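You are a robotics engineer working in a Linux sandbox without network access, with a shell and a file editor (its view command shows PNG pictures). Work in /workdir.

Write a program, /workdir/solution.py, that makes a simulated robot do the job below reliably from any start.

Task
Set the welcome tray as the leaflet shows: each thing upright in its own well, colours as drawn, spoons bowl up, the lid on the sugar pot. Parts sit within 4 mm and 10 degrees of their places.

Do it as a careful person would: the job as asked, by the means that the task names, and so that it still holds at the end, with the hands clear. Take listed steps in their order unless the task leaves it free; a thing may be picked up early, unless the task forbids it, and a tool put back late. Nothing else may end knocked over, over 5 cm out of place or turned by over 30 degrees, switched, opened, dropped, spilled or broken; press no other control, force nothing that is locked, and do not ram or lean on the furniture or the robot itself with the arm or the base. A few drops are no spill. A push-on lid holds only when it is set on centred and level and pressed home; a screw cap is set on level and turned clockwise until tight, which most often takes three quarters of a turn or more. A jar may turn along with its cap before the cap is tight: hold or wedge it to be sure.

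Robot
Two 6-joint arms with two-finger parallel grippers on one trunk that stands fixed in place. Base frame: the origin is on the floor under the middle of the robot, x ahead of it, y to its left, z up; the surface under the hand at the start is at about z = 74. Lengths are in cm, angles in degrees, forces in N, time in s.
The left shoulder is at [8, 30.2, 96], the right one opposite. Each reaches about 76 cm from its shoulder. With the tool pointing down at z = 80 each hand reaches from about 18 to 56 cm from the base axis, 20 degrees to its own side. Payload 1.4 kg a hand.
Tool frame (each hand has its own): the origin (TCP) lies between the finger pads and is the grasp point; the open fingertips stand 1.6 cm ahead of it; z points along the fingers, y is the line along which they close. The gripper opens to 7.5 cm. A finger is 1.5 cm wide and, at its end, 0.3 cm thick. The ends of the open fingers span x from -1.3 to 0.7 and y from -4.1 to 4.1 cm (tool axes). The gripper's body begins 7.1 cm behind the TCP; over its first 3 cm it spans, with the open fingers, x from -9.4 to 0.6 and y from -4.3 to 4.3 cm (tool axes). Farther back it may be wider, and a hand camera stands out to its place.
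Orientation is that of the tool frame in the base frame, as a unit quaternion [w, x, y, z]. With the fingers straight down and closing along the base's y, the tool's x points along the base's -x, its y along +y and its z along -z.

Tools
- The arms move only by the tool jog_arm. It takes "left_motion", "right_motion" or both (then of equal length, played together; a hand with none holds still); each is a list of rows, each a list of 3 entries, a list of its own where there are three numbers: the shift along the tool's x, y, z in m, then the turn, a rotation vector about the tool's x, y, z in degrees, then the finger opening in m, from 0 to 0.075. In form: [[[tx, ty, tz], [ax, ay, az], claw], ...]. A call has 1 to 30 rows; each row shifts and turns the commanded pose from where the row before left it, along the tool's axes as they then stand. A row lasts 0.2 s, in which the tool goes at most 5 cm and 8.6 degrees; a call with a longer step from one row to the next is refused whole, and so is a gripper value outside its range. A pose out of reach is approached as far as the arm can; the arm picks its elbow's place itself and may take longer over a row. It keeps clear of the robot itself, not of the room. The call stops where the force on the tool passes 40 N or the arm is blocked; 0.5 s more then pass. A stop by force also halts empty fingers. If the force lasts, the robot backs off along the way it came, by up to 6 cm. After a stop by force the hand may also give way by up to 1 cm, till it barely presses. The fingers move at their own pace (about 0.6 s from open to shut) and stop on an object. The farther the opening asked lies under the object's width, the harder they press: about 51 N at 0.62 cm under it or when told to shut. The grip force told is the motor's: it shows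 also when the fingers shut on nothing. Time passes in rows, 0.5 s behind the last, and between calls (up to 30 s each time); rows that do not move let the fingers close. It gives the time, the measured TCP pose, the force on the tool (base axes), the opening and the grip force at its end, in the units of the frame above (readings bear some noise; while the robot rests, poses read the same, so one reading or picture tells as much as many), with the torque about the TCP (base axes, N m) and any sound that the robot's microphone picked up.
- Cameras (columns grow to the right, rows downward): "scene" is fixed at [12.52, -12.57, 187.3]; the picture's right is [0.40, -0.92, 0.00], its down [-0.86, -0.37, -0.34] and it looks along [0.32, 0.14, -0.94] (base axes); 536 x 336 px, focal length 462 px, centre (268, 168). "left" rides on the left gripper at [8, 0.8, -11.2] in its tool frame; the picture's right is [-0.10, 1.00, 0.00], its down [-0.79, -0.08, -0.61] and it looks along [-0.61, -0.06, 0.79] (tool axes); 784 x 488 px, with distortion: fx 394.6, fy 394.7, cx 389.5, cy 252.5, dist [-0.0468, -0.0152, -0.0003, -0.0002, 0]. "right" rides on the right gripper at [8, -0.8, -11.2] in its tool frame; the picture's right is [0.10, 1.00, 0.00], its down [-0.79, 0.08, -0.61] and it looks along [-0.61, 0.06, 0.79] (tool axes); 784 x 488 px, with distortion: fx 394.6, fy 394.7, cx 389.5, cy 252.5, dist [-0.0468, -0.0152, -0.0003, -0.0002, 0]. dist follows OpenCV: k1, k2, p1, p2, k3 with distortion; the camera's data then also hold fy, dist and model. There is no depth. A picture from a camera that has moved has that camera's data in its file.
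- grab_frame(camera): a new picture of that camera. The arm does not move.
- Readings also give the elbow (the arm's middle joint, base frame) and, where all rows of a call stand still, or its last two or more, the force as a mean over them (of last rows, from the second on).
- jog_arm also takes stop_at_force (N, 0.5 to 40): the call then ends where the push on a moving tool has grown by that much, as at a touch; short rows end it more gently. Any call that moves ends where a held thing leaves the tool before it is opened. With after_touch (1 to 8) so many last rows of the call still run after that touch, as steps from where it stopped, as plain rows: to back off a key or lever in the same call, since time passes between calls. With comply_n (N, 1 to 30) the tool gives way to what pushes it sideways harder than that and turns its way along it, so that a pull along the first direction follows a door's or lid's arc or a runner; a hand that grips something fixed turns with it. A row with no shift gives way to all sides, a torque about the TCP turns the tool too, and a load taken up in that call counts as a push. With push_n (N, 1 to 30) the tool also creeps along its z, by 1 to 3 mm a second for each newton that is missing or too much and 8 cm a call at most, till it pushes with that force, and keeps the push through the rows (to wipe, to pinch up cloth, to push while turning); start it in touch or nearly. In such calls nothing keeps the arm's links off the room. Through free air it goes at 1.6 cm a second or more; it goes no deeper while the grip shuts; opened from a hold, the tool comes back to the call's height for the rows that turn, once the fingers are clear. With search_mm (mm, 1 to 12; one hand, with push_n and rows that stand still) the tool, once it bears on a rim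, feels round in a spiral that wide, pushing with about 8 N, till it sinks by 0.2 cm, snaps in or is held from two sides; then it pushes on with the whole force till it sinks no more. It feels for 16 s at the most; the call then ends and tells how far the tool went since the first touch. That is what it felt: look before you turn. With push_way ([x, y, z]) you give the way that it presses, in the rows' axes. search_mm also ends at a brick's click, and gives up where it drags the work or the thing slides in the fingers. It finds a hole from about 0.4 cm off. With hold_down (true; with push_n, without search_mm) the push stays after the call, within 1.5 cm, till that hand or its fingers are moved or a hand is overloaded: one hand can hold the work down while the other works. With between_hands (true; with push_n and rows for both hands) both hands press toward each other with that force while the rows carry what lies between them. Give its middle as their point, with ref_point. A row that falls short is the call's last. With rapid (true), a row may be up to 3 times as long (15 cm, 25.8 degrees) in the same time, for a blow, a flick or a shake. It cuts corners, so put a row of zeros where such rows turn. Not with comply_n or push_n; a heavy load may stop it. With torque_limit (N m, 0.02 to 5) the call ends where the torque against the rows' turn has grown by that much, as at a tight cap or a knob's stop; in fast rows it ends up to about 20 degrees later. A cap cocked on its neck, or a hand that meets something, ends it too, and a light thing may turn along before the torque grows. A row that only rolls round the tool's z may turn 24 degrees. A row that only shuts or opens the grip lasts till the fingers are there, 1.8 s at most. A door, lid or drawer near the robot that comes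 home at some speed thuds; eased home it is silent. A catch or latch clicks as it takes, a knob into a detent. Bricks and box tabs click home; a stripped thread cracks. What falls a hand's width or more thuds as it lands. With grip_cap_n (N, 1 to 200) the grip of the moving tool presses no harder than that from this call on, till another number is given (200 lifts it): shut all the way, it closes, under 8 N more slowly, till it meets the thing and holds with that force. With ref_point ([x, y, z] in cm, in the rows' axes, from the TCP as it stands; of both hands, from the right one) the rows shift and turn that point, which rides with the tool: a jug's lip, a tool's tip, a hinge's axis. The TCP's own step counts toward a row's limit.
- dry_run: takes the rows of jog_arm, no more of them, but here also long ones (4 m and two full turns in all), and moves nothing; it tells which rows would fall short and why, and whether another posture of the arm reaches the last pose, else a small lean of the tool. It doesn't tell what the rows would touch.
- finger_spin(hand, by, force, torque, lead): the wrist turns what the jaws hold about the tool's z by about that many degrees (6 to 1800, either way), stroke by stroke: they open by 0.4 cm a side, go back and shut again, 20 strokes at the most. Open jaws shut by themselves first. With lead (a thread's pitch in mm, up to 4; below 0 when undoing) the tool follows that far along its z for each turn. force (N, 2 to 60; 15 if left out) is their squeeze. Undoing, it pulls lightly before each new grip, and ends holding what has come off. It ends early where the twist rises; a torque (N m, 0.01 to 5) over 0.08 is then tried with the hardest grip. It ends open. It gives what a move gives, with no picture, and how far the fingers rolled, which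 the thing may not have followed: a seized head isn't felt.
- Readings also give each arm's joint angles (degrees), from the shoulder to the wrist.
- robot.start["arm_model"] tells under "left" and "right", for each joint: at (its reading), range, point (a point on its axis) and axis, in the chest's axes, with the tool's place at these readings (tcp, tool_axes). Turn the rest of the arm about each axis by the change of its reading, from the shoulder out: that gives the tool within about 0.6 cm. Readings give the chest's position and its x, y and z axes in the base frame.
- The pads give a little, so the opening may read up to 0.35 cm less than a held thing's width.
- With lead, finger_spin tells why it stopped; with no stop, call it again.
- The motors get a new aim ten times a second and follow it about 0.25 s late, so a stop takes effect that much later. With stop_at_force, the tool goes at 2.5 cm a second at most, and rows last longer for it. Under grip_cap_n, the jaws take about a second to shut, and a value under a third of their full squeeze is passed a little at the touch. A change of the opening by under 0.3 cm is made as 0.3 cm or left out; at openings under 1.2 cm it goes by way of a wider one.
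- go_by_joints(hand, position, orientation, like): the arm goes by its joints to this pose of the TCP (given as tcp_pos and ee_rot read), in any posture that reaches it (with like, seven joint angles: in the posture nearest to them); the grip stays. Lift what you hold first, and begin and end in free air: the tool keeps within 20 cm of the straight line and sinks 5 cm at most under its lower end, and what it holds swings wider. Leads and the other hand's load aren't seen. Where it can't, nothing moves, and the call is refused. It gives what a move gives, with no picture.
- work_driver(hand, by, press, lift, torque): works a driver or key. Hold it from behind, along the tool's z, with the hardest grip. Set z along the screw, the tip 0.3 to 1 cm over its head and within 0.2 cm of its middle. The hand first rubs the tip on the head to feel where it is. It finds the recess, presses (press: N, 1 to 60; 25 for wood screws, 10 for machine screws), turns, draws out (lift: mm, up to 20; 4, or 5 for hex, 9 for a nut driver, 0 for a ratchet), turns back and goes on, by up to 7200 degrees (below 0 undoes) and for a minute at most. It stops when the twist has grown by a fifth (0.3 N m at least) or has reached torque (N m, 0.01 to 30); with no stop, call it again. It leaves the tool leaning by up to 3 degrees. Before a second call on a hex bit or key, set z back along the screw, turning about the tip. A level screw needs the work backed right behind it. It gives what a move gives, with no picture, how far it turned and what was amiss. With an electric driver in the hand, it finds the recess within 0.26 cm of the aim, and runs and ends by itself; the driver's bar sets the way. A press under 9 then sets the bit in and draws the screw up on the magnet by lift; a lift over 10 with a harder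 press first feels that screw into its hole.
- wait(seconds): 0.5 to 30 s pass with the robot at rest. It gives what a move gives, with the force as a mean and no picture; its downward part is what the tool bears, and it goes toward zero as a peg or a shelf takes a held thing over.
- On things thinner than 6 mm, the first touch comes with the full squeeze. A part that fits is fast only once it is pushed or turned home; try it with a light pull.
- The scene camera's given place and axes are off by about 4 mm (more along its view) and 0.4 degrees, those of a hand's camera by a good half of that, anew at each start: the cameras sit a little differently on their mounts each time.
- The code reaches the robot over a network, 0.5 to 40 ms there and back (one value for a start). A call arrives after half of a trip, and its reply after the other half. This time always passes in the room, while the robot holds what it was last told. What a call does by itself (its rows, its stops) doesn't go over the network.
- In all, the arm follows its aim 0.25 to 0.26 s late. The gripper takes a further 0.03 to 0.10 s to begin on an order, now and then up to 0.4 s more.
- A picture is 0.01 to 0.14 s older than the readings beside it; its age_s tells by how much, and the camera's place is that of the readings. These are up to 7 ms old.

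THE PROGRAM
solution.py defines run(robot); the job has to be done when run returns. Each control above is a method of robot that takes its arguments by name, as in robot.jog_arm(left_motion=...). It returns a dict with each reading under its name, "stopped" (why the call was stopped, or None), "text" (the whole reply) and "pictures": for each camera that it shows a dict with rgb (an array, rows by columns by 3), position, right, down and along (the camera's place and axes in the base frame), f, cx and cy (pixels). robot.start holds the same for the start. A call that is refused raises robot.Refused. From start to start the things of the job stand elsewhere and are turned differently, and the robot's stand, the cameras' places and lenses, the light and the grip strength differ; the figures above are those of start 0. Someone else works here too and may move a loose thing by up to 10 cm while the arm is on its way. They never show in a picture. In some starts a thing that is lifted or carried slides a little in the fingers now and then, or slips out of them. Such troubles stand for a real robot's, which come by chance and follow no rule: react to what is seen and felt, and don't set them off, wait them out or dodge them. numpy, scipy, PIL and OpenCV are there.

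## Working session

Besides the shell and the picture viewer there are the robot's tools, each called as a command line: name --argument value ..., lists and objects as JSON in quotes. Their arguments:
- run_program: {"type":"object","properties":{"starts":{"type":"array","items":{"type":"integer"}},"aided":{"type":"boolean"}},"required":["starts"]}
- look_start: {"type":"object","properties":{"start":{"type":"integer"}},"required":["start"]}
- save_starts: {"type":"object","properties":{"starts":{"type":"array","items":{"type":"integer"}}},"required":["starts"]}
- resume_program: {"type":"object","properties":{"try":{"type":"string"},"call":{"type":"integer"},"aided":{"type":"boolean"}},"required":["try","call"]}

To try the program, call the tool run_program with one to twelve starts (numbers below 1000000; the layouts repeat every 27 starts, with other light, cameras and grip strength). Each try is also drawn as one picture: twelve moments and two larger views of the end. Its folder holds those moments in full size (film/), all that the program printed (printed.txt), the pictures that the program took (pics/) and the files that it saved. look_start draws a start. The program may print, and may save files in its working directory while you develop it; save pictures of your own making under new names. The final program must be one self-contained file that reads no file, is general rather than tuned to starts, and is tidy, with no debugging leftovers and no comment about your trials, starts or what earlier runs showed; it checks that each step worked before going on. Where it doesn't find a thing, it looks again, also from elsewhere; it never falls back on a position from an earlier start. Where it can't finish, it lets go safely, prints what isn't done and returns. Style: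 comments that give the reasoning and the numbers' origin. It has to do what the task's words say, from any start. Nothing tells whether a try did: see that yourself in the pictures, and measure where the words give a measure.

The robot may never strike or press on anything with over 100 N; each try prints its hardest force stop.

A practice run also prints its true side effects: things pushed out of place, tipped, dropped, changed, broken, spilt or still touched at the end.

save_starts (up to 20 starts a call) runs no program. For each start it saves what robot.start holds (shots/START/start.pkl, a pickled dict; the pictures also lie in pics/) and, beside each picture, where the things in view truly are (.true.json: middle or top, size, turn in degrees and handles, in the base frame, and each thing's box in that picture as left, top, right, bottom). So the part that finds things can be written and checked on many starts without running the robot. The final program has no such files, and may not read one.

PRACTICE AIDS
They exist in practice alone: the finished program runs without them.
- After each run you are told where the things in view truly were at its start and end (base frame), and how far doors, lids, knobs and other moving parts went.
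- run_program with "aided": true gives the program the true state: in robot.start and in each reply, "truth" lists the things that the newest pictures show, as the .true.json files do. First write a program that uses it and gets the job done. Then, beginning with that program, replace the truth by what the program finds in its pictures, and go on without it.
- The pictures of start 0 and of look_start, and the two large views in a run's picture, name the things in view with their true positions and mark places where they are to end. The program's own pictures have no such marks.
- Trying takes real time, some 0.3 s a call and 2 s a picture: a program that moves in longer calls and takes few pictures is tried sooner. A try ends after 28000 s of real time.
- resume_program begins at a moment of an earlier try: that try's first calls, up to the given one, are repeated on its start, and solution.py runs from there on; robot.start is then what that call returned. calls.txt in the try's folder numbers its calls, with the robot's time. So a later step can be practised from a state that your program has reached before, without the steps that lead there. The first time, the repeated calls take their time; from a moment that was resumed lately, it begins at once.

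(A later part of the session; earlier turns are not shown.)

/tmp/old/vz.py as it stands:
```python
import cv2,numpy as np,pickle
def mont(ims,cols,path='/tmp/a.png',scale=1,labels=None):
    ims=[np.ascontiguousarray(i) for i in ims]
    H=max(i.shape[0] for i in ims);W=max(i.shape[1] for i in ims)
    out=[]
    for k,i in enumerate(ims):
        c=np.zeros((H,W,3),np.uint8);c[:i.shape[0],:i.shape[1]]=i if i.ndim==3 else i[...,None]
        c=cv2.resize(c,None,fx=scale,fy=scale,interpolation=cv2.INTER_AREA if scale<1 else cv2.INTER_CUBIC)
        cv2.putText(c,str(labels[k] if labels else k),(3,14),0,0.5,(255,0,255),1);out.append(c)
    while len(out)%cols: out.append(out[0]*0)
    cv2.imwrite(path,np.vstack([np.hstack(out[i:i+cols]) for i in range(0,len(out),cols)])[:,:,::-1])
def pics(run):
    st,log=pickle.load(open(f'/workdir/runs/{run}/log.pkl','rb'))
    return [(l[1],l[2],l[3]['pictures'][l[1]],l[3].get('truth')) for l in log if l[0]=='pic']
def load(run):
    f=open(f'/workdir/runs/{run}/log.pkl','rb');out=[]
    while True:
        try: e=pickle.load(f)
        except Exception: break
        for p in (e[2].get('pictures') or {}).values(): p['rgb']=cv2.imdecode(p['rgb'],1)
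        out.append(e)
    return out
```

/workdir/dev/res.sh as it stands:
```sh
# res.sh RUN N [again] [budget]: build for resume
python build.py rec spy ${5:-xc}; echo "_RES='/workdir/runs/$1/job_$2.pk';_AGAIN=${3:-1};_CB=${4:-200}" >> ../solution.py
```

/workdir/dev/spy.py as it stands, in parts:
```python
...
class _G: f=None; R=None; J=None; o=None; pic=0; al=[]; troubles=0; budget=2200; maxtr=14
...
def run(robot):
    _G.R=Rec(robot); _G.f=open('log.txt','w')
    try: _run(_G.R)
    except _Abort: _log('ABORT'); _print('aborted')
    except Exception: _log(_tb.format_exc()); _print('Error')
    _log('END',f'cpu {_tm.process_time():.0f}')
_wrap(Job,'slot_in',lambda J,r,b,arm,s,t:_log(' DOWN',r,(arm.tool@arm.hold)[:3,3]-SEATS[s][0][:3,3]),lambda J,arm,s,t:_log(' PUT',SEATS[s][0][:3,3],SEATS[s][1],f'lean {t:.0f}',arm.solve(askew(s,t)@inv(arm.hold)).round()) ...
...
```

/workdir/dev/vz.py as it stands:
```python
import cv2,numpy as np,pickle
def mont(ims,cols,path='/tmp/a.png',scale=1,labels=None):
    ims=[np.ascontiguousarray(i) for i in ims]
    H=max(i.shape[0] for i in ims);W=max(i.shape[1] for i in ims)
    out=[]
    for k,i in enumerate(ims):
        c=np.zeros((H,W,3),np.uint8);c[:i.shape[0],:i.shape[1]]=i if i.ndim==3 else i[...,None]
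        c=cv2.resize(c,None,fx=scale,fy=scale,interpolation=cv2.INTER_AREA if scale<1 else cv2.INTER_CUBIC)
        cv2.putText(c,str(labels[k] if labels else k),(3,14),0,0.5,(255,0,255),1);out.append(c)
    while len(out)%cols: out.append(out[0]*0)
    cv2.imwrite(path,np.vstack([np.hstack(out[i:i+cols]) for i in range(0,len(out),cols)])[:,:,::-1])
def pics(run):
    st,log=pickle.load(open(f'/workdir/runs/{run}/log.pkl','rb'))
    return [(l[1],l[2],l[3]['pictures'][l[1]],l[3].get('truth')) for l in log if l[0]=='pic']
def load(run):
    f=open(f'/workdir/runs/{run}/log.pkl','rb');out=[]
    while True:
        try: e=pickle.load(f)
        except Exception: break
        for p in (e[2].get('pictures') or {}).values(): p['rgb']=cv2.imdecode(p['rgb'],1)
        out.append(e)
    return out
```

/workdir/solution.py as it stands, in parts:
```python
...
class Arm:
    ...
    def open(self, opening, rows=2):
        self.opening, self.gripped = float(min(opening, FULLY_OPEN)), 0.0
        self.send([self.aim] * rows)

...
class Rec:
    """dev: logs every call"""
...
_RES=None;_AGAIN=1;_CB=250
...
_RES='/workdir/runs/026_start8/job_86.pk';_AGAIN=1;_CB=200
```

```bash
cd /workdir/dev; python - <<'E'
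s=open('spy.py').read()
s=s.replace("""    _G.R=Rec(robot); _G.f=open('log.txt','w')
""","""    _G.R=Rec(robot); _G.f=open('log.txt','w')
    if globals().get('_RES'):
        p=_pk.load(open(_RES.rsplit('/',1)[0]+'/log.pkl','rb'))[2]['pictures']
        _G.R.start={**robot.start,'pictures':{k:{**v,'rgb':cv2.imdecode(v['rgb'],1)} for k,v in p.items()}}
""")
open('spy.py','w').write(s)
E
ls ../runs/026_start8/*.pk ../runs/026_start2/*.pk; bash res.sh 026_start8 86 1 220; tail -1 ../solution.py; cat ../src/55_plan.py
```

```text
../runs/026_start2/job_243.pk
../runs/026_start2/job_85.pk
../runs/026_start8/job_86.pk
_RES='/workdir/runs/026_start8/job_86.pk';_AGAIN=1;_CB=220


# ------------------------------------------------------------------------------------ planning

# The tool's angle from a thing's axis; when it is positive, the camera's side is the lower one.
# Only -35 and 55 to 62 clear the table both while a thing lies and once it stands.
LEANS = (-150, -120, -90, -60, -35, -28, -15, 0, 12, 24, 36, 46, 55, 62, 75, 90, 120, 150)
GRIP = [("tool", float, (4, 4)), ("width", float), ("span", float), ("cost", float)]
PAD = np.array([-0.2, 0, 0.6])   # the middle of the part of the pads that grips
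TAKE, RELEASE = 1.0, 0.6         # by how much the fingers have to open beyond a thing's width, at least
CARD_PINCH = 9.9                 # the fingertips pinch the top 1.2 cm of the card, about this height
SLANT = 0.6                      # the sine of the steepest line along which the fingers may close


def grips(headings, width, heights, leans=LEANS, asides=(0,), depths=(PAD[2],), span=None, cost=0.0):
    """Tool poses in a thing's frame; of each list of places the first is the best.

    The pads hold the thing `width` apart, at the tool's z `depths`; on the way they pass its `span`.
    """
    return np.array([(shift(z=height) @ turn(Z, heading) @ shift(aside) @ turn(Y, 180 - lean) @ shift(-PAD[0], 0, -depth),
                      width, span or width, cost + 0.6 * i + 0.5 * abs(aside) + k)
                     for heading, lean, aside, (i, height), (k, depth)
                     in itertools.product(headings, leans, asides, enumerate(heights), enumerate(depths))], GRIP)


def carton_grips(depth, width, heights):
    return np.r_[grips([0], width, heights, depths=(0.6, 1.1)),
                 grips([90], depth, heights, asides=(0, width / 4, -width / 4))]


GRIPS = {
    **{name: carton_grips(2.2, 4.6, (4.6, 5.4, 3.4)) for name in KINDS if "tea" in name},
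    "shortbread": carton_grips(1.6, 3.0, (5.6, 6.5, 4.0)),
    "milk": np.r_[grips([0], 4.2, (4.9, 4.0)), grips([0], 2.85, [8.55], cost=3)],
    "card": grips([90, 270], 0.2, [CARD_PINCH + 0.4], span=1.0),
    **{name: grips([0], 4.0, (3.3, 3.8, 2.5)) for name in KINDS if "jam" in name},
    "pot": grips([0], 5.2, (3.0, 3.4)),
    "lid": grips([0], 1.3, [2.3], depths=[1.05]),
    "spoon": grips([0, 180], 2.1, [9.0]),
    **{name: grips([0], 3.4, (2.7, 2.2, 1.7), depths=(0.6, 1.1), span=3.6) for name in KINDS if "capsule" in name},
    "cup": grips(np.arange(0, 360, 15), 5.7, (4.4, 3.4)),
}


def way_up(tools, up=Z):
    """The steepest direction in which the fingers can leave a thing."""
    closing = tools[..., :3, 1]
    return unit(up - closing * (closing @ up)[..., None])


@functools.lru_cache(maxsize=None)
def usable_grips(name, up):
    """Which grips the open hand can take from above, if `up` is that direction in the thing's frame."""
    kind, tools, up = KINDS[name], GRIPS[name]["tool"], unit(np.array(up))
    usable = (tools[:, :3, 2] @ up < -0.2) & (abs(tools[:, :3, 1] @ up) < SLANT)
    balls = hand_balls(GRIPS[name]["span"][usable] + TAKE)
    centres, way = apply(tools[usable], balls[..., :3]), way_up(tools[usable], up)
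    depth = np.full(centres.shape[:2], -np.inf)
    for height in (0, 0.7, 1.5, 2.5, 4, 6, 8):
        points = centres + height * way[:, None]
        near = np.linalg.norm(points - kind.middle, axis=-1) < kind.size + balls[..., 3] + 0.3
        for solid in kind.solids:
            depth[near] = np.maximum(depth[near], solid.depth(points[near]))
    usable[usable] = (depth + balls[..., 3]).max(1, initial=-1) < -0.15
    return usable


def equivalents(kind, poses):
    """The poses spun about the thing's own axis in all ways that look the same."""
    return (poses[..., None, :, :] @ turn(Z, np.linspace(0, 360, kind.symmetry or 24, endpoint=False))).reshape(-1, 4, 4)


def askew(seat, tilt, lean=0.0):
    """The pose that the card would have in line with fingers of that tilt, while it has that lean in its slot.

    The card is held by its faces, and with the tool upright the slots are often out of reach.
    So the tool tilts away from the robot, and the card stands askew between the fingers.
    """
    return SEATS[seat][0] @ turn(Y, -lean) @ shift(z=CARD_PINCH) @ turn(Y, lean - tilt) @ shift(z=-CARD_PINCH)


def swung(tool, angle):
    """The tool turned away from the robot about the wrist; a degree is 0.4 cm at the fingers and 0.6 at the card's foot."""
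    wrist = apply(tool, -(HAND + WRIST) * Z)
    return shift(*wrist) @ turn(Y, -angle) @ shift(*-wrist) @ tool


def on_free_spots(kind, attitudes, room):
    """The attitudes set down on the freest spots of the mat."""
    points = grid(*[np.arange(low + 2.5, high - 2.4, 1.0) for low, high in MAT], [85.0])
    walls = Obstacles([(*p[:6], 100) for p in room.prisms if p[6] > MAT_Z])
    merit = walls.distance(points) - 0.002 * abs(points[:, 1]) + 0.002 * points[:, 0]
    places = []
    for _ in range(20 if attitudes else 0):
        spot = points[merit.argmax()]
        merit[np.linalg.norm(points - spot, axis=1) < 6] = -np.inf
        poses = lowered(kind, shift(*spot) @ np.array(attitudes) @ shift(*-kind.middle))
        plans = apply(poses, kind.bumpers) * (1, 1, 0) + (0, 0, 85)
        places += list(poses[(walls.distance(plans).min(1) > 0.9) & inside(plans, MAT, -0.5).all(1)])
    return places


def headings(pose):
    """A pose's attitude, turned about the vertical in steps of 30 degrees."""
    return list(turn(Z, np.arange(0, 360, 30)) @ shift(*-pose[:3, 3]) @ pose)


def resting_places(thing, room):
    """Where a thing may wait for another grip: upright if it can stand, and lying if it lies."""
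    kind = thing.kind
    attitudes = headings(np.eye(4))[:12 // (kind.symmetry or 12) * kind.stands]
    if thing.pose[2, 2] < 0.7:
        attitudes += headings(levelled(kind, thing.pose)[0] if thing.pose[2, 2] > -0.7 else kind.rests[1])
    return on_free_spots(kind, attitudes, room)


def rate(arm, tools, openings, room, fussy, margin=1.0):
    """Joint angles and costs of tool poses; `fussy` weighs the lean, which spoils the camera's view.

    A pose needs 1.5 degrees to the joints' stops and 1.7 mm of room, times the `margin`.
    """
    joints = arm.solve(tools)
    slack = arm.slack(joints)
    i = np.nonzero(slack > 1.5 * margin)[0]
    slack[i] = np.minimum(slack[i], arm.slack(arm.solve(shift(z=3) @ tools[i])) + 2)
    i = np.nonzero(slack > 1.5 * margin)[0]
    cost = np.full(len(tools), np.inf)
    for part in np.array_split(i, 1 + len(i) // 3000):
        gap = np.minimum(room.clearance(tools[part], hand_balls(openings[part])), 1.5)
        lean = np.degrees(np.arctan2(-tools[part, 2, 0], -tools[part, 2, 2]))
        awkward = fussy[part] * (np.maximum(abs(lean - 10) - 15, 0) / 12) ** 2 + 8 * tools[part, 2, 1] ** 2
        cost[part] = np.where(gap > 0.17 * margin, 1.2 / np.maximum(gap, 0.1) - 0.8 + 12 / (slack[part] + 1) + awkward, np.inf)
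    return joints, cost


class Plan:
    """The cheapest chain of moves that brings a thing to one of its goals.

    A place is a set of equivalent poses: where the thing is, its goal, or a resting place.  The
    table lists which arm can hold it at which pose with which grip; a move joins two rows that
    share arm and grip.
    """
    START, GOAL = 0, 1
    MOVE = 10.0                   # the cost of one more move, against that of tight or awkward ones
    ROW = [("arm", int), ("pose", int), ("grip", int), ("joints", float, 6), ("cost", float)]

    def __init__(self, thing, goals, seat, arms, room, tried):
        """The `goals` are poses, in that `seat` if any; rows like those already `tried` cost more."""
        self.thing, self.arms, self.room, self.tried, self.grips = thing, arms, room, tried, GRIPS[thing.name]
        self.seats = {self.START: thing.seat, self.GOAL: seat}
        places = [[(thing.pose, 0.0)], [(pose, 0.0) for pose in goals]] + [[(pose, 0.0)] for pose in resting_places(thing, room)]
        for k, name in self.seats.items():
            if name and thing.name == "card":
                places[k] = [(askew(name, tilt), tilt / 5) for tilt in range(12 * k, 37, 3)]
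        entries = [(same, k, price) for k, place in enumerate(places) for pose, price in place
                   for same in equivalents(thing.kind, pose)]
        self.poses, self.place, self.price = (np.array(column) for column in zip(*entries))
        self.fussy = np.where(self.place == self.GOAL, 1.0, 0.6)
        self.table = self.rows(self.place <= self.GOAL)
        self.searched = False
        self.solve()

    def rows(self, which):
        usable = np.zeros((len(self.poses), len(self.grips)), bool)
        for k in np.nonzero(which)[0]:
            usable[k] = usable_grips(self.thing.name, tuple((self.poses[k, 2, :3] * 25).round() + 0.0))
        pose, grip = np.nonzero(usable)
        tools = self.poses[pose] @ self.grips["tool"][grip]
        openings = self.grips["span"][grip] + np.where(self.place[pose] == self.GOAL, RELEASE, TAKE)
        tables = []
        for k, arm in enumerate(self.arms):
            joints, cost = rate(arm, tools, openings, self.room, self.fussy[pose])
            table = np.zeros(len(pose), self.ROW)
            table["arm"], table["pose"], table["grip"] = k, pose, grip
            table["joints"], table["cost"] = joints, cost + self.price[pose]
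            tables.append(table[np.isfinite(cost)])
        table = np.concatenate(tables)
        for row in self.tried:
            table["cost"][self.like(table, row)] += 6
        return table

    @staticmethod
    def like(table, row):
        return (table["arm"] == row["arm"]) & (abs(table["joints"] - row["joints"]).max(1, initial=0) < 8)

    def solve(self):
        """Finds the cost to go from each place; resting places count only if there's no easy direct move."""
        t = self.table
        place = self.place[t["pose"]]
        self.to_go = np.full(self.place.max() + 1, np.inf)
        self.to_go[self.GOAL] = 0
        for _ in range(5):
            self.arrive = np.where(place == self.START, np.inf, t["cost"] + self.to_go[place])
            finish = np.full((len(self.arms), len(self.grips)), np.inf)
            np.minimum.at(finish, (t["arm"], t["grip"]), self.arrive)
            self.leave = self.MOVE + t["cost"] + self.grips["cost"][t["grip"]] + finish[t["arm"], t["grip"]]
            np.minimum.at(self.to_go, place, self.leave)
        self.cost = self.to_go[self.START]
        if self.cost > 2 * self.MOVE + 2 and not self.searched:
            self.searched = True
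            self.table = np.r_[t, self.rows(self.place > self.GOAL)]
            self.solve()

    def first_move(self):
        """The table's rows for taking the thing and for setting it down."""
        t = self.table
        take = t[np.where(self.place[t["pose"]] == self.START, self.leave, np.inf).argmin()]
        return take, t[np.where((t["arm"] == take["arm"]) & (t["grip"] == take["grip"]), self.arrive, np.inf).argmin()]

    def forbid(self, row):
        """Strikes out a row that proved impossible, and all with nearly the same posture."""
        self.table = self.table[~self.like(self.table, row)]
        self.solve()

    def targets(self, arm, opening, room):
        """Where to set the thing down as it really lies in the hand: pose, joint angles and place, best first."""
        # Setting it down anywhere, or back where it was, or however it hangs, is better than letting it fall.
        anyhow = on_free_spots(self.thing.kind, headings(arm.tool @ arm.hold), room)
        poses, place = np.array([*self.poses, *anyhow]), np.r_[self.place, np.full(len(anyhow), -1)]
        price = np.r_[self.price + np.minimum(self.to_go, 100)[self.place] + 100 * (self.place == self.START), np.full(len(anyhow), 1000)]
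        tools = poses @ inv(arm.hold)
        joints, cost = rate(arm, tools, np.full(len(tools), opening), room, np.r_[self.fussy, np.zeros(len(anyhow))], 0.1)
        cost += price
        cost[(tools[:, 2, 2] > -0.1) | (abs(tools[:, 2, 1]) > SLANT)] = np.inf
        return [(poses[k], joints[k], place[k]) for k in np.argsort(cost)[:np.isfinite(cost).sum()]]
```

resume_program --try "026_start8" --call 86 --aided true

```text
start 8: the program ran to its end; ended at 271 s after 98 calls; force stops 0; side effects: none; picture: runs/028_start8/film.png
truly, at the start (base frame, cm): blue tea carton middle [63.8, 14.9, 78.4], turned 59.0 degrees; green tea carton middle [61.5, 31.5, 78.4], turned -90.0 degrees; yellow tea carton middle [61.5, 23.7, 78.4], turned -90.0 degrees; shortbread packet middle [47.4, 34.6, 79.0], turned 84.0 degrees; shortbread packet middle [55.1, 22.8, 79.0], turned 49.0 degrees; small milk bottle middle [50.8, 16.4, 79.8], turned 82.0 degrees; mini red jam jar middle [46.5, 24.9, 77.4], turned 85.0 degrees; mini orange jam jar middle [45.0, 16.5, 77.4], turned -90.0 degrees; mini purple jam jar middle [42.7, 33.2, 77.4], turned -94.0 degrees; gold coffee capsule middle [36.0, 9.0, 76.7], turned 66.0 degrees; teal coffee capsule middle [35.0, 2.4, 76.7], turned -2.0 degrees; gold coffee capsule middle [53.6, 30.5, 76.7], turned -8.0 degrees; teal coffee capsule middle [36.5, -5.3, 76.7], turned 21.0 degrees; blue rimmed cup middle [38.7, -30.7, 78.1], turned -172.0 degrees; coffee spoon middle [62.4, -30.2, 80.9], turned -90.0 degrees; blue rimmed cup middle [45.2, -40.6, 78.1], turned 154.0 degrees
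truly, at the end (base frame, cm): blue tea carton middle [63.8, 14.9, 78.4], turned 59.0 degrees; green tea carton middle [61.5, 31.5, 78.4], turned -90.0 degrees; yellow tea carton middle [61.5, 23.7, 78.4], turned -90.0 degrees; shortbread packet middle [47.4, 34.6, 79.0], turned 84.0 degrees; shortbread packet middle [55.1, 22.8, 79.0], turned 49.0 degrees; small milk bottle middle [50.8, 16.4, 79.8], turned 82.0 degrees; mini red jam jar middle [46.5, 24.9, 77.4], turned 85.0 degrees; mini orange jam jar middle [45.0, 16.5, 77.4], turned -90.0 degrees; mini purple jam jar middle [42.7, 33.2, 77.4], turned -94.0 degrees; gold coffee capsule middle [36.0, 9.0, 76.7], turned 66.0 degrees; teal coffee capsule middle [35.0, 2.4, 76.7], turned -2.0 degrees; gold coffee capsule middle [53.6, 30.5, 76.7], turned -8.0 degrees; teal coffee capsule middle [36.5, -5.3, 76.7], turned 21.0 degrees; blue rimmed cup middle [38.7, -30.7, 78.1], turned -172.0 degrees; coffee spoon middle [62.4, -30.2, 80.9], turned -90.0 degrees; blue rimmed cup middle [45.2, -40.6, 78.1], turned 154.0 degrees
aborted
```

```bash
cd /workdir/dev; cat cc.sh; cut -c1-170 ../runs/028_start8/log.txt | grep -v "  pic" | head -150
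```

```text
grep -E "PICK|PUT|DOWN| cc |slotfit|load|PRINT|shut|cardpose|witness|Error|confirm card" $(ls -d ../runs/*_start$1 | tail -1)/log.txt | sed -n "$2p" | cut -c1-140 | sed 's/  */ /g'
  86 ===== card cpu 3
  90 PICK card right [  9.09 -36.74  80.93] lean 0 w0.2 site [ 0.   0.  10.3] [-21.  56. -38.  49.   8.  71.]
  97    glide [-0.66  0.26 -0.13] miss [-0.02 -0.07 -0.12] 0.3 
  98    glide [ 0.46  0.07 -0.87] miss [ 0.1  -0.09  0.22] 0.4 
  99    glide [ 0.22  0.09 -0.95] miss [ 0.15 -0.18  0.05] 0.3 
 100    glide [-0.15  0.18 -0.05] miss [-0.12 -0.03 -0.22] 0.3 
 101    glide [0.12 0.03 0.22] miss [-0.11  0.06 -0.05] 0.4 
 102   shut (20.0,) 0.28 27.5
 103    glide [ 0.47 -0.03  0.13] miss [-0.46 -0.   -0.15] 1.2 [ 12.58 -36.75  76.68]
 103      cc aim [  8.78 -36.49  86.87] is [  8.32 -36.5   86.72] w 0.28 f 26.8
 104    glide [0.69 0.   0.66] miss [-0.85  0.1  -0.43] 2.3 [ 12.33 -36.64  76.87]
 104      cc aim [  9.   -36.49  87.37] is [  8.15 -36.4   86.94] w 0.24 f 25.0
 105    glide [ 1.23 -0.1   1.01] miss [-1.15  0.15 -0.91] 3.1 [ 12.44 -36.59  76.98]
 105      cc aim [  9.38 -36.49  87.95] is [  8.24 -36.35  87.04] w 0.24 f 24.8
 106    glide [ 1.44 -0.15  1.55] miss [-1.09  0.08 -0.72] 3.0 [ 12.96 -36.69  77.89]
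 106      cc aim [  9.68 -36.49  88.6 ] is [  8.58 -36.41  87.87] w 0.24 f 25.3
 107    glide [ 1.06 -0.08  1.31] miss [-0.51 -0.14 -0.2 ] 1.5 [ 13.77 -37.    79.12]
 107      cc aim [  9.65 -36.49  89.18] is [  9.13 -36.63  88.98] w 0.12 f 17.6
 108    glide [-0.04  0.14  0.63] miss [-0.01 -0.01  0.07] 0.2 [ 13.69 -36.75  79.8 ]
 108      cc aim [  9.1  -36.49  89.62] is [  9.08 -36.5   89.68] w 0.12 f 17.2
 109   shut (40.0,) 0.1 34.7
 113   witness dist 40 angle 45 slant 75 cpu 1.2
 113  PUT [10.25  2.   76.5 ] 0.9 lean 27 [ 23.  59. -43.  50. -10. 111.]
 114    glide [-3.02 -0.72 -0.98] miss [-0.01  0.05 -0.36] 0.2 [10.43  2.38 79.04]
 114      cc aim [0.1 0.4 1.5] is [0.09 0.41 1.15] w 0.1 f 57.7
 116   load SLID s0.83 w0.1 dh [ 0.1   0.06  0.78 -0.2   0.43 -0.2 ] foot [10.69  2.73 78.38] 
 116      cc seen [0.38 0.76 0.46] [  6.27 -20.3   -0.65]
 116  DOWN None [0.44 0.73 1.88]
 122   witness dist 57 angle 55 slant 83 cpu 1.3
 122  PUT [10.25  2.   76.5 ] 0.9 lean 27 [ 23.  58. -43.  51. -10. 111.]
 123    glide [-2.97 -0.61 -0.61] miss [-0.02  0.18 -0.21] 0.2 [10.43  2.52 79.2 ]
 123      cc aim [0.1 0.4 1.5] is [0.08 0.55 1.31] w 0.1 f 58.0
 125   load  s0.78 w0.1 dh [0.01 0.01 0.18 0.06 0.03 0.03] foot [10.45  2.62 79.06] 
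 125      cc seen [0.1  0.65 1.16] [  5.92 -20.14  -1.12]
 126    glide [-0.02 -0.26 -0.36] miss [-0.04  0.07  0.03] 0.2 [10.39  2.42 78.73]
 126      cc aim [0.1 0.4 0.8] is [0.03 0.45 0.83] w 0.1 f 57.9
 127    glide [ 0.04 -0.07 -0.43] miss [-0.05  0.03  0.09] 0.3 [10.36  2.44 78.39]
 127      cc aim [0.1 0.4 0.4] is [0.03 0.47 0.48] w 0.1 f 58.0
 128    glide [ 0.05 -0.03 -0.29] miss [-0.04 -0.01 -0.08] 0.2 [10.4   2.35 78.02]
 128      cc aim [0.1 0.4 0.2] is [0.04 0.37 0.12] w 0.1 f 58.1
 129    glide [ 0.04  0.01 -0.52] miss [0.03 0.03 0.14] 0.1 [10.47  2.41 77.64]
 129      cc aim [ 0.1  0.4 -0.4] is [ 0.14  0.44 -0.26] w 0.1 f 57.9
 130    glide [-0.39 -2.43  0.  ] miss [0.09 0.08 0.12] 0.1 [10.18  0.08 77.76]
 130      cc aim [-0.26 -2.   -0.26] is [-0.16 -1.89 -0.15] w 0.1 f 58.0
 131    glide [ 0.17  1.72 -0.62] miss [ 0.17 -0.14  0.49] 0.4 [10.57  1.7  77.66]
 131      cc aim [ 0.   -0.2  -0.76] is [ 0.23 -0.27 -0.27] w 0.1 f 57.7
 133   load  s0.77 w0.1 dh [-0.03  0.   -0.   -0.02 -0.12 -0.01] foot [10.59  1.62 77.73] 
 133      cc seen [ 0.25 -0.35 -0.19] [  6.14 -20.52  -1.07]
 136    glide [ 1.19  1.55 -0.47] miss [0.09 0.06 0.38] 0.4 [12.61  2.1  77.87]
 136      cc aim [2.14 0.   0.04] is [2.26 0.1  0.41] w 1.5 f 0.1
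 137    glide [ 1.55 -0.06 -0.47] miss [ 0.09  0.18 -0.05] 0.1 [14.85  2.21 77.64]
 137      cc aim [4.41 0.   0.23] is [4.51 0.21 0.18] w 1.5 f 0.1
 138    glide [ 0.4  -0.18 -0.08] miss [0.02 0.11 0.25] 0.5 [15.5   2.15 77.92]
 138      cc aim [5.09 0.   0.2 ] is [5.19 0.15 0.47] w 1.5 f 0.0
 139    glide [-0.51 -0.11 -0.22] miss [-0.13  0.   -0.25] 0.3 [14.56  2.   77.3 ]
 139      cc aim [4.41 0.   0.13] is [ 4.22  0.   -0.14] w 1.5 f 0.0
 141   slotfit [-0.02 -0.06  0.05  0.03  0.4  -0.09] card s0.32
 142   shut (20.0,) 0.0 0.0
 143 PRINT card: the card slipped out of the fingers
 146 SEARCH ['card']
 160   confirm teal capsule True  c0.51 s0.88 d0.10  err[0.06 0.05 0.  ] tilt 0/0
 160   confirm lid True  c0.72 s0.90 d0.04  
 160   confirm blue tea True  c0.48 s0.98 d0.14  err[ 0.01  0.04 -0.01] tilt 0/0
 160   confirm cup True  c0.59 s0.66 d0.32  err[-0.05 -0.19 -0.  ] tilt 0/0
 160   confirm cup True  c0.27 s0.82 d0.11  err[-0.07  0.01  0.01] tilt 0/0
 160   confirm pot True  c0.21 s0.77 d0.04  
 160 SEARCHED, missing []
 160 PRINT card: nothing found that can be moved there
 160 SEARCH ['card']
 172   confirm teal capsule True  c0.82 s0.94 d0.06  err[ 0.    0.07 -0.  ] tilt 0/0
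 172   confirm teal capsule True  c0.59 s0.80 d0.03  err[0.   0.04 0.  ] tilt 0/0
 172   confirm lid True  c0.80 s0.90 d0.02  
 172   confirm yellow tea True  c0.56 s0.97 d0.12  err[ 0.07  0.11 -0.  ] tilt 0/0
 172   confirm blue tea True  c0.53 s0.99 d0.04  err[-0.02  0.04  0.  ] tilt 0/0
 172   confirm cup True  c0.20 s0.71 d0.06  err[-0.07 -0.24  0.  ] tilt 0/0
 172 SEARCHED, missing []
 172 PRINT card: nothing found that can be moved there
 172 SEARCH ['card']
 184   confirm teal capsule True  c0.80 s0.89 d0.02  err[ 0.01  0.05 -0.  ] tilt 0/0
 184   confirm lid True  c0.75 s0.86 d0.02  
 184   confirm blue tea True  c0.69 s0.92 d0.04  err[ 0.01  0.03 -0.01] tilt 0/0
 184 SEARCHED, missing []
 184 PRINT card: nothing found that can be moved there
 184 ABORT
 184 END cpu 17
```

```bash
cd /workdir/dev; grep -n " pic " ../runs/028_start8/log.txt | sed -n 1,14p; cat ov.py | head -40; ls ../runs/028_start8/pics | head -20; cat ../src/20_world.py | sed -n 1,120p
```

```text
3:  93   pic 27 right 21/0.75 d0.06,0.04
4:  96   pic 28 right 28/1.00 d0.07,0.08
28: 115   pic 29 right 253/0.98 d0.09,0.19
29: 116   pic 30 left 308/0.90 d0.08,0.14
37: 124   pic 31 right 267/0.98 d0.01,0.10
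38: 125   pic 32 left 507/0.81 d0.04,0.10
53: 132   pic 33 right 232/0.99 d0.08,0.04
54: 133   pic 34 left 482/0.81 d0.02,0.03
65: 140   pic 35 right 119/0.58 d0.01,0.03
66: 141   pic 36 left 410/0.66 d0.01,0.02
71: 151   pic 37 right 341/0.79 d0.04,0.10
72: 154   pic 38 right 319/0.81 d0.06,0.06
73: 157   pic 39 right 387/0.80 d0.04,0.04
74: 160   pic 40 right 340/0.81 d0.08,0.11
# ov.py RUN pic[:name[:radius]] ...   overlays of believed outlines
from prog import *
import vz,sys,glob
from cache import frames,pic
def draw(f,name=None,R=None,n=480,marks=True):
    v=View(pic(f),f["pose"]);T=[Thing(a,p) for a,p,_ in f['things']];T+=[Thing(a,p) for a,p,_ in f['first'] if a not in [t.name for t in T]]
    if name:
        th=min([t for t in T if t.name.startswith(name)],key=lambda t:np.linalg.norm(t.centre-v.eye))
        u=v.project(th.centre);R=(R or th.kind.size*1.3)*v.lens.focal[0]/((th.centre-v.eye)@v.pose[:3,2]);k=n/2/R;size=(n,n)
    else: u=np.array([392,244]);k=1;size=(784,488)
    o=np.array(size)/2
    im=cv2.warpAffine(v.rgb,np.array([[k,0,o[0]-k*u[0]],[0,k,o[1]-k*u[1]]]),size,flags=cv2.INTER_CUBIC)
    bl=[b for t in T for b in t.blockers(0)]
    if marks:
      for t in T:
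        for p in (v.project(outline(t.kind,t.pose,v,FIXED+[b for o2 in T if o2 is not t for b in o2.blockers(0)])[0])-u)*k+o: cv2.circle(im,tuple(int(round(x)) for x in p),int(k>1.5),(255,0,255),-1)
      P=LANDMARKS[LANDMARKS[:,9]==0,:3];P=P[v.sees(P,bl)]
      for p in (v.project(P)-u)*k+o: cv2.circle(im,tuple(int(round(x)) for x in p),int(k>1.5),(0,255,255),-1)
    return im[::-1,::-1]
if __name__=='__main__':
    F=frames(sys.argv[1]);ims=[];lab=[]
    for a in sys.argv[2:]:
        p=a.lstrip('-').split(':');ims.append(draw(F[int(p[0])],p[1] if len(p)>1 else None,float(p[2]) if len(p)>2 else None,marks=a[0]!='-'));lab.append(a)
    vz.mont(ims,min(len(ims),3 if ims[0].shape[1]<500 else 2),labels=lab)
106_left.json
106_left.png
114_right.json
114_right.png
117_right.json
117_right.png
139_right.json
139_right.png
140_left.json
140_left.png
150_right.json
150_right.png
151_left.json
151_left.png
159_right.json
159_right.png
160_left.json
160_left.png
168_right.json
168_right.png


# ------------------------------------------------------------------------- the fixed furniture
# All of it is measured from pictures, in the tray's frame.

TABLE_Z, MAT_Z, TRAY_Z, RACK_Z = 74.0, 75.2, 77.4, 77.2
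TRAY = ((-11.3, 11.3), (-18.0, 18.0))
MAT = ((-21.1, 11.0), (-42.9, 42.9))
RACK = ((7.4, 11.0), (-42.0, -20.5))
TABLE = ((-25.5, 14.0), (-57.0, 57.0))               # the part of it where things may lie
FURNITURE = [block(*TRAY, (MAT_Z, TRAY_Z)), block(*MAT, (TABLE_Z, MAT_Z)), block(*RACK, (MAT_Z, RACK_Z))]
CLOTHS = ((14.0, 40.0), (-60.0, -2.0), 79.5)         # the duster and the shirts behind the mat
LEAFLET = np.array([0.866, 0.0, -0.5, 25.3])         # it leans back by 30 degrees and stands behind this plane
LEAFLET_SPAN = (-3.0, 48.0)
PLATFORM = ((-9.0, 15.6), (-42.0, 42.0), 85.2)       # the arms' common foot plate, in the base frame

# The wells in the leaflet's order: x, y, depth, then the radius, or half the length along x and along y.
WELLS = {
    "blue tea": (6.05, 14.2, 1.6, 1.2, 2.4), "green tea": (6.05, 8.4, 1.6, 1.2, 2.4), "yellow tea": (6.05, 2.6, 1.6, 1.2, 2.4),
    "shortbread 1": (6.05, -3.6, 1.6, 0.9, 1.6), "shortbread 2": (6.05, -8.0, 1.6, 0.9, 1.6), "milk": (6.05, -14.2, 1.6, 2.2),
    "card": (10.25, 2.0, 0.9, 0.16, 4.6),
    "red jam": (-0.75, 14.2, 1.4, 2.1), "orange jam": (-0.75, 8.0, 1.4, 2.1), "purple jam": (-0.75, 1.8, 1.4, 2.1),
    "pot": (-0.15, -5.4, 1.2, 2.7), "spoon 1": (-0.55, -11.4, 1.8, 0.2, 0.48), "spoon 2": (-0.55, -15.4, 1.8, 0.2, 0.48),
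    "gold capsule 1": (-7.55, 15.2, 1.2, 1.63), "teal capsule 1": (-7.55, 10.2, 1.2, 1.63),
    "gold capsule 2": (-7.55, 5.2, 1.2, 1.63), "teal capsule 2": (-7.55, 0.2, 1.2, 1.63),
    "cup 1": (-7.35, -5.8, 1.2, 2.92), "cup 2": (-7.35, -14.0, 1.2, 2.92),
}
# The rack's slots, in which the spoons and the card stand at first.
SLOTS = {"spoon 3": (9.27, -22.75, 1.6, 0.2, 0.48), "spoon 4": (9.27, -27.55, 1.6, 0.2, 0.48), "card 2": (9.07, -36.75, 1.6, 0.16, 4.6)}
STEPS = [step for well in WELLS for step in ((well, "lid") if well == "pot" else (well,))]

# Where a thing stands when it is seated, and how deep below the rim.  The cups' handles point to
# the robot.  The lid's plug reaches 0.7 cm into the pot, which is 4 cm high.
SEATS = {name: (shift(x, y, rim - depth) @ turn(Z, 180 * ("cup" in name)), depth)
         for holes, rim in ((WELLS, TRAY_Z), (SLOTS, RACK_Z)) for name, (x, y, depth, *_) in holes.items()}
SEATS["lid"] = (SEATS["pot"][0] @ shift(z=4.0 - 0.7), 0.7)


def sort_of(seat):
    return seat.rstrip(" 1234")


def inside(points, area, margin=0.0):
    (x0, x1), (y0, y1) = area[:2]
    x, y = points[..., 0], points[..., 1]
    return (x > x0 - margin) & (x < x1 + margin) & (y > y0 - margin) & (y < y1 + margin)


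def height_maps():
    """The furniture's height for each millimetre of the table: with the holes closed, and open.

    The holes are made 2.5 mm wider all round, so that a roughly known thing still sinks in.
    """
    xs, ys = (np.arange(low + 0.05, high, 0.1) for low, high in TABLE)
    points = grid(xs, ys).reshape(len(xs), len(ys), 2)
    tops = np.select([inside(points, TRAY), inside(points, RACK), inside(points, MAT)], [TRAY_Z, RACK_Z, MAT_Z], TABLE_Z)
    floors = tops.copy()
    for x, y, depth, *size in [*WELLS.values(), *SLOTS.values()]:
        off = abs(points - (x, y))
        floors[((off - size).max(-1) if len(size) == 2 else np.linalg.norm(off, axis=-1) - size[0]) < 0.25] -= depth
    return tops, floors


TOPS, FLOORS = height_maps()


def ground_height(points, heights=FLOORS):
    i, j = (np.clip((points[..., k] - TABLE[k][0]) * 10, 0, heights.shape[k] - 1).astype(int) for k in (0, 1))
    return heights[i, j]


def landmark_edges():
    """Points on the wells' rims and the furniture's outlines.

    A row holds the point, the outward direction, how the colour changes going inward, and when
    the point is on the outline: 0 always, 1 if its side faces the camera, -1 if it faces away.
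    """
    # A change of hue alone is not mistaken for the edge of a shadow.
    darker, redder = unit(np.array([[-1.0, -1, -1], [1, -0.2, -0.8]]))
    rows = []

    def sides(xs, ys, heights, changes, pitch):
        corners = np.array([(xs[0], ys[0]), (xs[0], ys[1]), (xs[1], ys[1]), (xs[1], ys[0]), (xs[0], ys[0])])
        for a, b, outward, change in zip(corners, corners[1:], (-X, Y, X, -Y), changes):
            count = int(np.ceil(np.linalg.norm(b - a) / pitch))
            for t, (z, when) in itertools.product((np.arange(count) + 0.5) / count, heights):
                if change is not None:
                    rows.append(np.r_[a + (b - a) * t, z, outward, change, when])

    for x, y, _, *size in WELLS.values():
        if len(size) == 1:
            for a in np.linspace(0, 2 * np.pi, 28, endpoint=False):
                outward = np.array([np.cos(a), np.sin(a), 0])
                rows.append(np.r_[(x, y, TRAY_Z) + size[0] * outward, outward, darker, 0])
        else:
            sides((x - size[0], x + size[0]), (y - size[1], y + size[1]), [(TRAY_Z, 0)], [darker] * 4, 0.6)
    sides(*TRAY, [(TRAY_Z, -1), (MAT_Z + 0.15, 1)], [redder, redder, darker, redder], 0.8)      # its shadow hides the foot
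    sides(*MAT, [(MAT_Z, -1), (TABLE_Z, 1)], [-redder] * 4, 1.0)
    sides(*RACK, [(RACK_Z, -1), (MAT_Z + 0.15, 1)], [redder, redder, None, None], 1.0)
    return np.array(rows)


LANDMARKS = landmark_edges()


# ------------------------------------------------------------------------------------ the hand
# A finger as the cameras show it: at each z of the tool, the x of its back edge and its
# thickness.  Its front edge is straight.

FINGER = np.array([(1.6, -0.4, 0.3), (0.0, -1.75, 0.5), (-1.45, -2.7, 0.7), (-3.2, -3.8, 1.45), (-4.4, -6.3, 2.1),
                   (-5.0, -9.6, 2.4), (-6.5, -9.6, 2.7)])
FINGER_FRONT = 0.7
FULLY_OPEN = 7.5
# Its silhouette in its own hand's camera: x, distance from the pad's face, z.
FINGER_OUTLINE = np.array([(-3.76, 0, -3.2), (-1.72, 0, 0.02), (-0.46, 0, 1.4), (0.6, 0, 1.42), (0.6, 0.28, 1.42),
                           (0.75, 0.66, -1.45), (0.75, 1.56, -3.6)])


def finger_pieces(width):
    """The corners of convex pieces that make up both fingers."""
```

```bash
cd /workdir/dev; export OMP_NUM_THREADS=1; python ov.py 028_start8 -33 -34 -35 -36 2>&1 | tail -3
```

```text
(no output)
```

View /tmp/a.png

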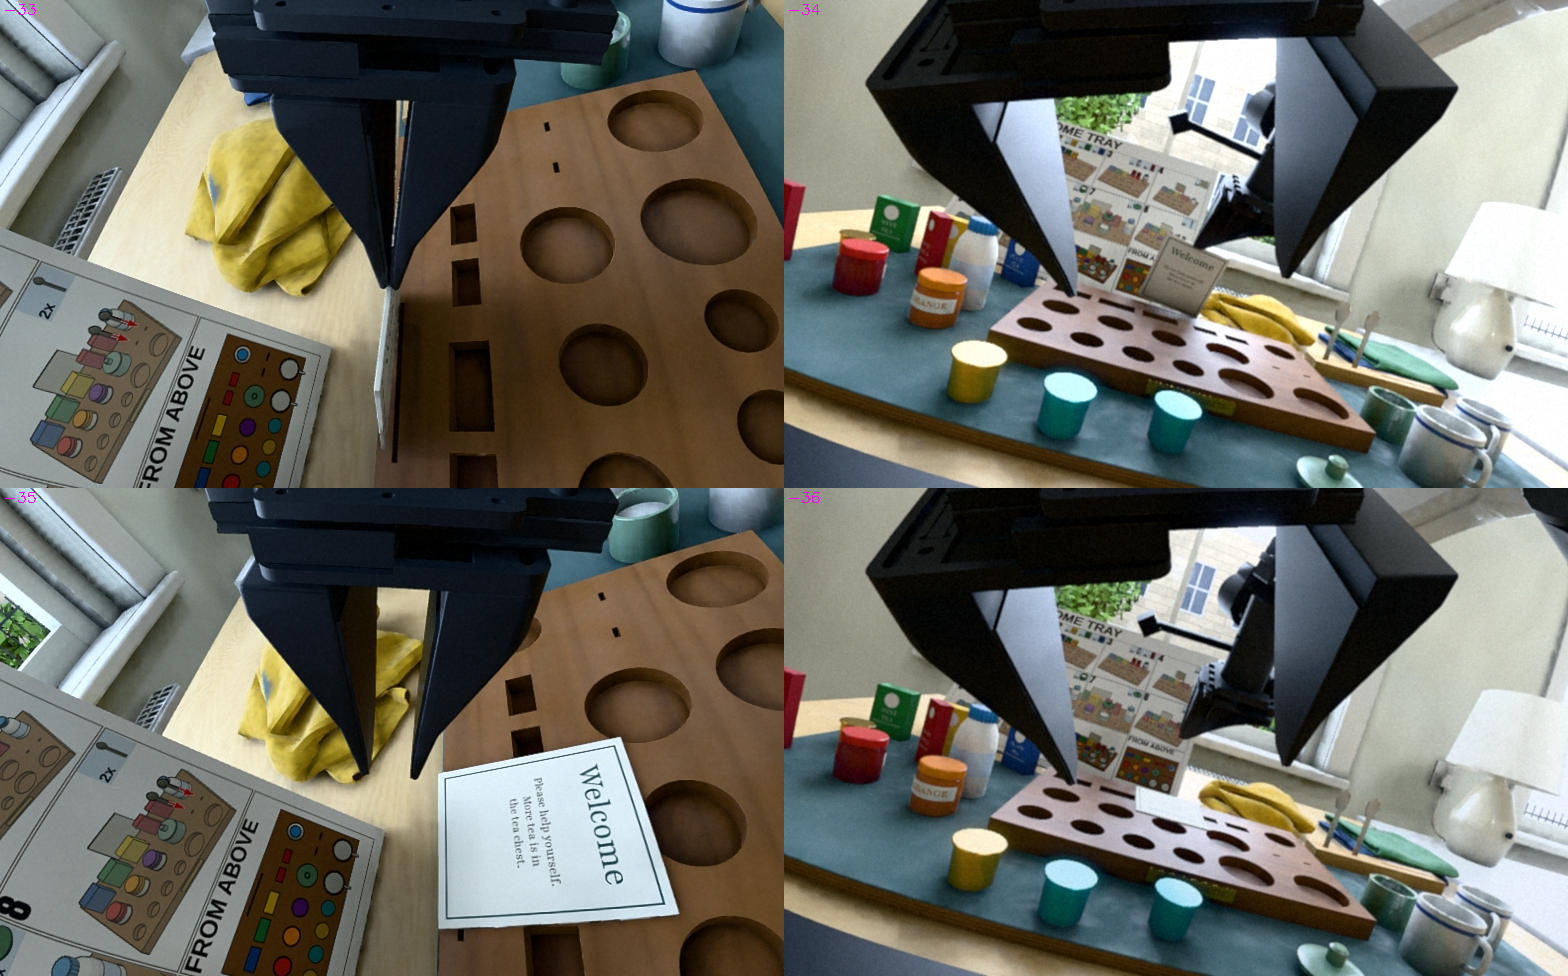

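```bash
cd /workdir; sed -n '/^# ---.*kinem/,$p' src/10_geometry.py | head -90; grep -n "HAND\b\|WRIST\|JOINT_LOW" src/10_geometry.py | head; sed -n 120,179p src/20_world.py; grep -n '"card"' src/25_kinds.py
```

```text
# -------------------------------------------------------------------------------- kinematics
# Link lengths and ranges are those of robot.start["arm_model"].  The joints are counted here
# the same way for both arms: swing (to the left), shoulder, elbow, wrist pitch, wrist side
# swing (to the left) and roll; with all of them at zero the tool points straight ahead.

SIDE = {"left": 1, "right": -1}
UPPER_ARM, FOREARM, ELBOW_OFFSET, WRIST, HAND, CRANK = 26.4, 24.5, 6.0, 7.4, 16.63, 4.4
REACH = UPPER_ARM + np.hypot(FOREARM, ELBOW_OFFSET)
# The elbow is kept 21 degrees from straight (which is at -76): there a few millimetres of
# reach make several degrees, also at the wrist, which therefore keeps 3 degrees from its stop.
JOINT_LOW = np.array([-125.0, -85, -55, -88, -85, -118])
JOINT_HIGH = np.array([125.0, 116, 84, 85, 85, 118])
TOOL_AT_ZERO = shift(HAND, 0, -CRANK) @ turn(Y, 90)


def forward(q):
    """Frames of the six joints and the tool, in the frame of the arm's foot."""
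    q = np.moveaxis(np.asarray(q, float), -1, 0)
    frames = [turn(Z, q[0])]
    for offset, axis, angle in (((2, 0, 0), Y, q[1]), ((0, 0, UPPER_ARM), Y, q[2]),
                                ((FOREARM, 0, ELBOW_OFFSET), Y, q[3]), ((WRIST, 0, 0), Z, q[4]),
                                ((0, 0, 0), X, q[5])):
        frames.append(frames[-1] @ shift(*offset) @ turn(axis, angle))
    return frames + [frames[-1] @ TOOL_AT_ZERO]


def bend_arm(out, up):
    """Shoulder and elbow angles that bring the wrist so far out and up; NaN beyond reach."""
    lower = REACH - UPPER_ARM
    with np.errstate(invalid="ignore"):
        bend = np.arccos((out ** 2 + up ** 2 - UPPER_ARM ** 2 - lower ** 2) / (2 * UPPER_ARM * lower))
    shoulder = np.arctan2(out, up) - np.arctan2(lower * np.sin(bend), UPPER_ARM + lower * np.cos(bend))
    return np.degrees(shoulder), np.degrees(bend + np.arctan2(ELBOW_OFFSET, FOREARM)) - 90


def inverse(tool):
    """Joint angles for tool poses in the frame of the arm's foot; NaN beyond reach."""
    x, z = tool[..., :3, 0], tool[..., :3, 2]
    w = tool[..., :3, 3] - HAND * z - CRANK * x
    swing = np.arctan2(w[..., 1], w[..., 0])
    out = np.stack([np.cos(swing), np.sin(swing), 0 * swing], -1)
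    pitch = np.arctan2(-z[..., 2], (z * out).sum(-1))
    side = np.arcsin(np.clip((z * np.cross(Z, out)).sum(-1), -1, 1))
    shoulder, elbow = bend_arm((w * out).sum(-1) - 2 - WRIST * np.cos(pitch), w[..., 2] + WRIST * np.sin(pitch))
    unrolled = -np.sin(pitch)[..., None] * out - np.cos(pitch)[..., None] * Z
    roll = np.arctan2((x * np.cross(z, unrolled)).sum(-1), (x * unrolled).sum(-1))
    swing, pitch, side, roll = np.degrees([swing, pitch, side, roll])
    return np.stack([swing, shoulder, elbow, pitch - shoulder - elbow, side, roll], -1)


def to_column(q):
    """Joint angles as swing, wrist out, wrist up, tool pitch, side swing, roll: good for paths."""
    q = np.moveaxis(np.asarray(q, float), -1, 0)
    a, b = np.radians(q[1]), np.radians(q[1] + q[2])
    out = UPPER_ARM * np.sin(a) + FOREARM * np.cos(b) + ELBOW_OFFSET * np.sin(b)
    up = UPPER_ARM * np.cos(a) - FOREARM * np.sin(b) + ELBOW_OFFSET * np.cos(b)
    return np.stack([q[0], out, up, q[1] + q[2] + q[3], q[4], q[5]], -1)


def from_column(c):
    c = np.moveaxis(np.asarray(c, float), -1, 0)
    shoulder, elbow = bend_arm(c[1], c[2])
    return np.stack([c[0], shoulder, elbow, c[3] - shoulder - elbow, c[4], c[5]], -1)
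140:UPPER_ARM, FOREARM, ELBOW_OFFSET, WRIST, HAND, CRANK = 26.4, 24.5, 6.0, 7.4, 16.63, 4.4
144:JOINT_LOW = np.array([-125.0, -85, -55, -88, -85, -118])
146:TOOL_AT_ZERO = shift(HAND, 0, -CRANK) @ turn(Y, 90)
154:                                ((FOREARM, 0, ELBOW_OFFSET), Y, q[3]), ((WRIST, 0, 0), Z, q[4]),
172:    w = tool[..., :3, 3] - HAND * z - CRANK * x
177:    shoulder, elbow = bend_arm((w * out).sum(-1) - 2 - WRIST * np.cos(pitch), w[..., 2] + WRIST * np.sin(pitch))
    """The corners of convex pieces that make up both fingers."""
    return [np.array([(x, side * (width / 2 + y), z) for z, back, thick in FINGER[k:k + 2]
                      for x in (back, FINGER_FRONT) for y in (0, thick)])
            for side in (1, -1) for k in range(len(FINGER) - 1)]


def shut_hand():
    """Balls (x, y, z, radius, finger) that cover the hand: points on the fingers, larger ones behind."""
    balls = []
    for z in (1.6, 0.8, 0.0, -0.7, -1.45, -2.3, -3.2, -4.4, -5.0):
        back, thick = (np.interp(-z, -FINGER[:, 0], FINGER[:, k]) for k in (1, 2))
        for x in np.linspace(back, FINGER_FRONT, int(np.ceil((FINGER_FRONT - back) / 1.7)) + 1):
            balls += [(x, side * y, z, 0, side) for side in (1, -1) for y in (0, thick)]
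    balls += [(x, y, -7.5, 1.2, 0) for x in (-8.6, -6, -3, -0.4) for y in (-3.6, -1.2, 1.2, 3.6)]      # slide rail
    balls += [(-8.3, 0, -9.6, 1.9, 0)] + [(-CRANK, 0, z, 3.0, 0) for z in (-11, -14, -17)]            # motors
    balls += [(x, 0, -12, 0.9, 0) for x in (0, 1.5, 3, 4.5, 6)]                                        # camera rod
    balls += [(8.3, y, -12, 1.8, 0) for y in (-0.8, 0.8)]                                              # camera
    return np.array(balls, float)


SHUT_HAND = shut_hand()


def hand_balls(width):
    """The hand's balls (x, y, z, radius) at an opening, or at each of an array of openings."""
    return SHUT_HAND[:, :4] + np.asarray(width)[..., None, None] / 2 * SHUT_HAND[:, 4:] * (0, 1, 0, 0)


class Obstacles:
    """The room as upright prisms with rounded corners, so that straight up is always free."""

    def __init__(self, prisms):
        """A prism is x, y, heading, half length, half width, rounding radius, top."""
        self.prisms = np.array(prisms, float).reshape(-1, 7)

    def distance(self, points):
        """From each point to the nearest prism or the leaflet, up to 5 cm; negative inside."""
        flat = points.reshape(-1, 3).astype(np.float32)
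        near = np.maximum(-(flat @ LEAFLET[:3] + LEAFLET[3]),
                          np.maximum(LEAFLET_SPAN[0] - flat[:, 1], flat[:, 1] - LEAFLET_SPAN[1]))
        near = np.minimum(near, flat[:, 2] - TABLE_Z)
        for x, y, heading, a, b, radius, top in self.prisms.tolist():
            size = np.hypot(a, b) + radius + 5
            i = np.nonzero((flat[:, 2] < top + 5) & (abs(flat[:, 0] - x) < size) & (abs(flat[:, 1] - y) < size))[0]
            dx, dy, dz = (flat[i] - np.float32([x, y, top])).T
            c, s = np.cos(np.radians(heading)), np.sin(np.radians(heading))
            u, v = abs(c * dx + s * dy) - a, abs(c * dy - s * dx) - b
            side = np.hypot(np.maximum(u, 0), np.maximum(v, 0)) + np.minimum(np.maximum(u, v), 0) - radius
            gap = np.hypot(np.maximum(side, 0), np.maximum(dz, 0)) + np.minimum(np.maximum(side, dz), 0)
            near[i] = np.minimum(near[i], gap)
        return np.minimum(near, 5).reshape(points.shape[:-1])

    def clearance(self, poses, balls):
        """The least room (up to 2 cm or more) around balls that ride on each of the poses."""
        return (self.distance(apply(poses, balls[..., :3])) - balls[..., 3]).min(-1)


def prism(xs, ys, top, frame=np.eye(4)):
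    x, y, _ = apply(frame, np.array([np.mean(xs), np.mean(ys), 0]))
    return (x, y, np.degrees(np.arctan2(frame[1, 0], frame[0, 0])), np.ptp(xs) / 2, np.ptp(ys) / 2, 0, top)
90:    "card": Kind([block((-0.1, 0.1), (-4.5, 4.5), (0, 10.5), "paper")], rests=[ON_FACE], symmetry=1,
```

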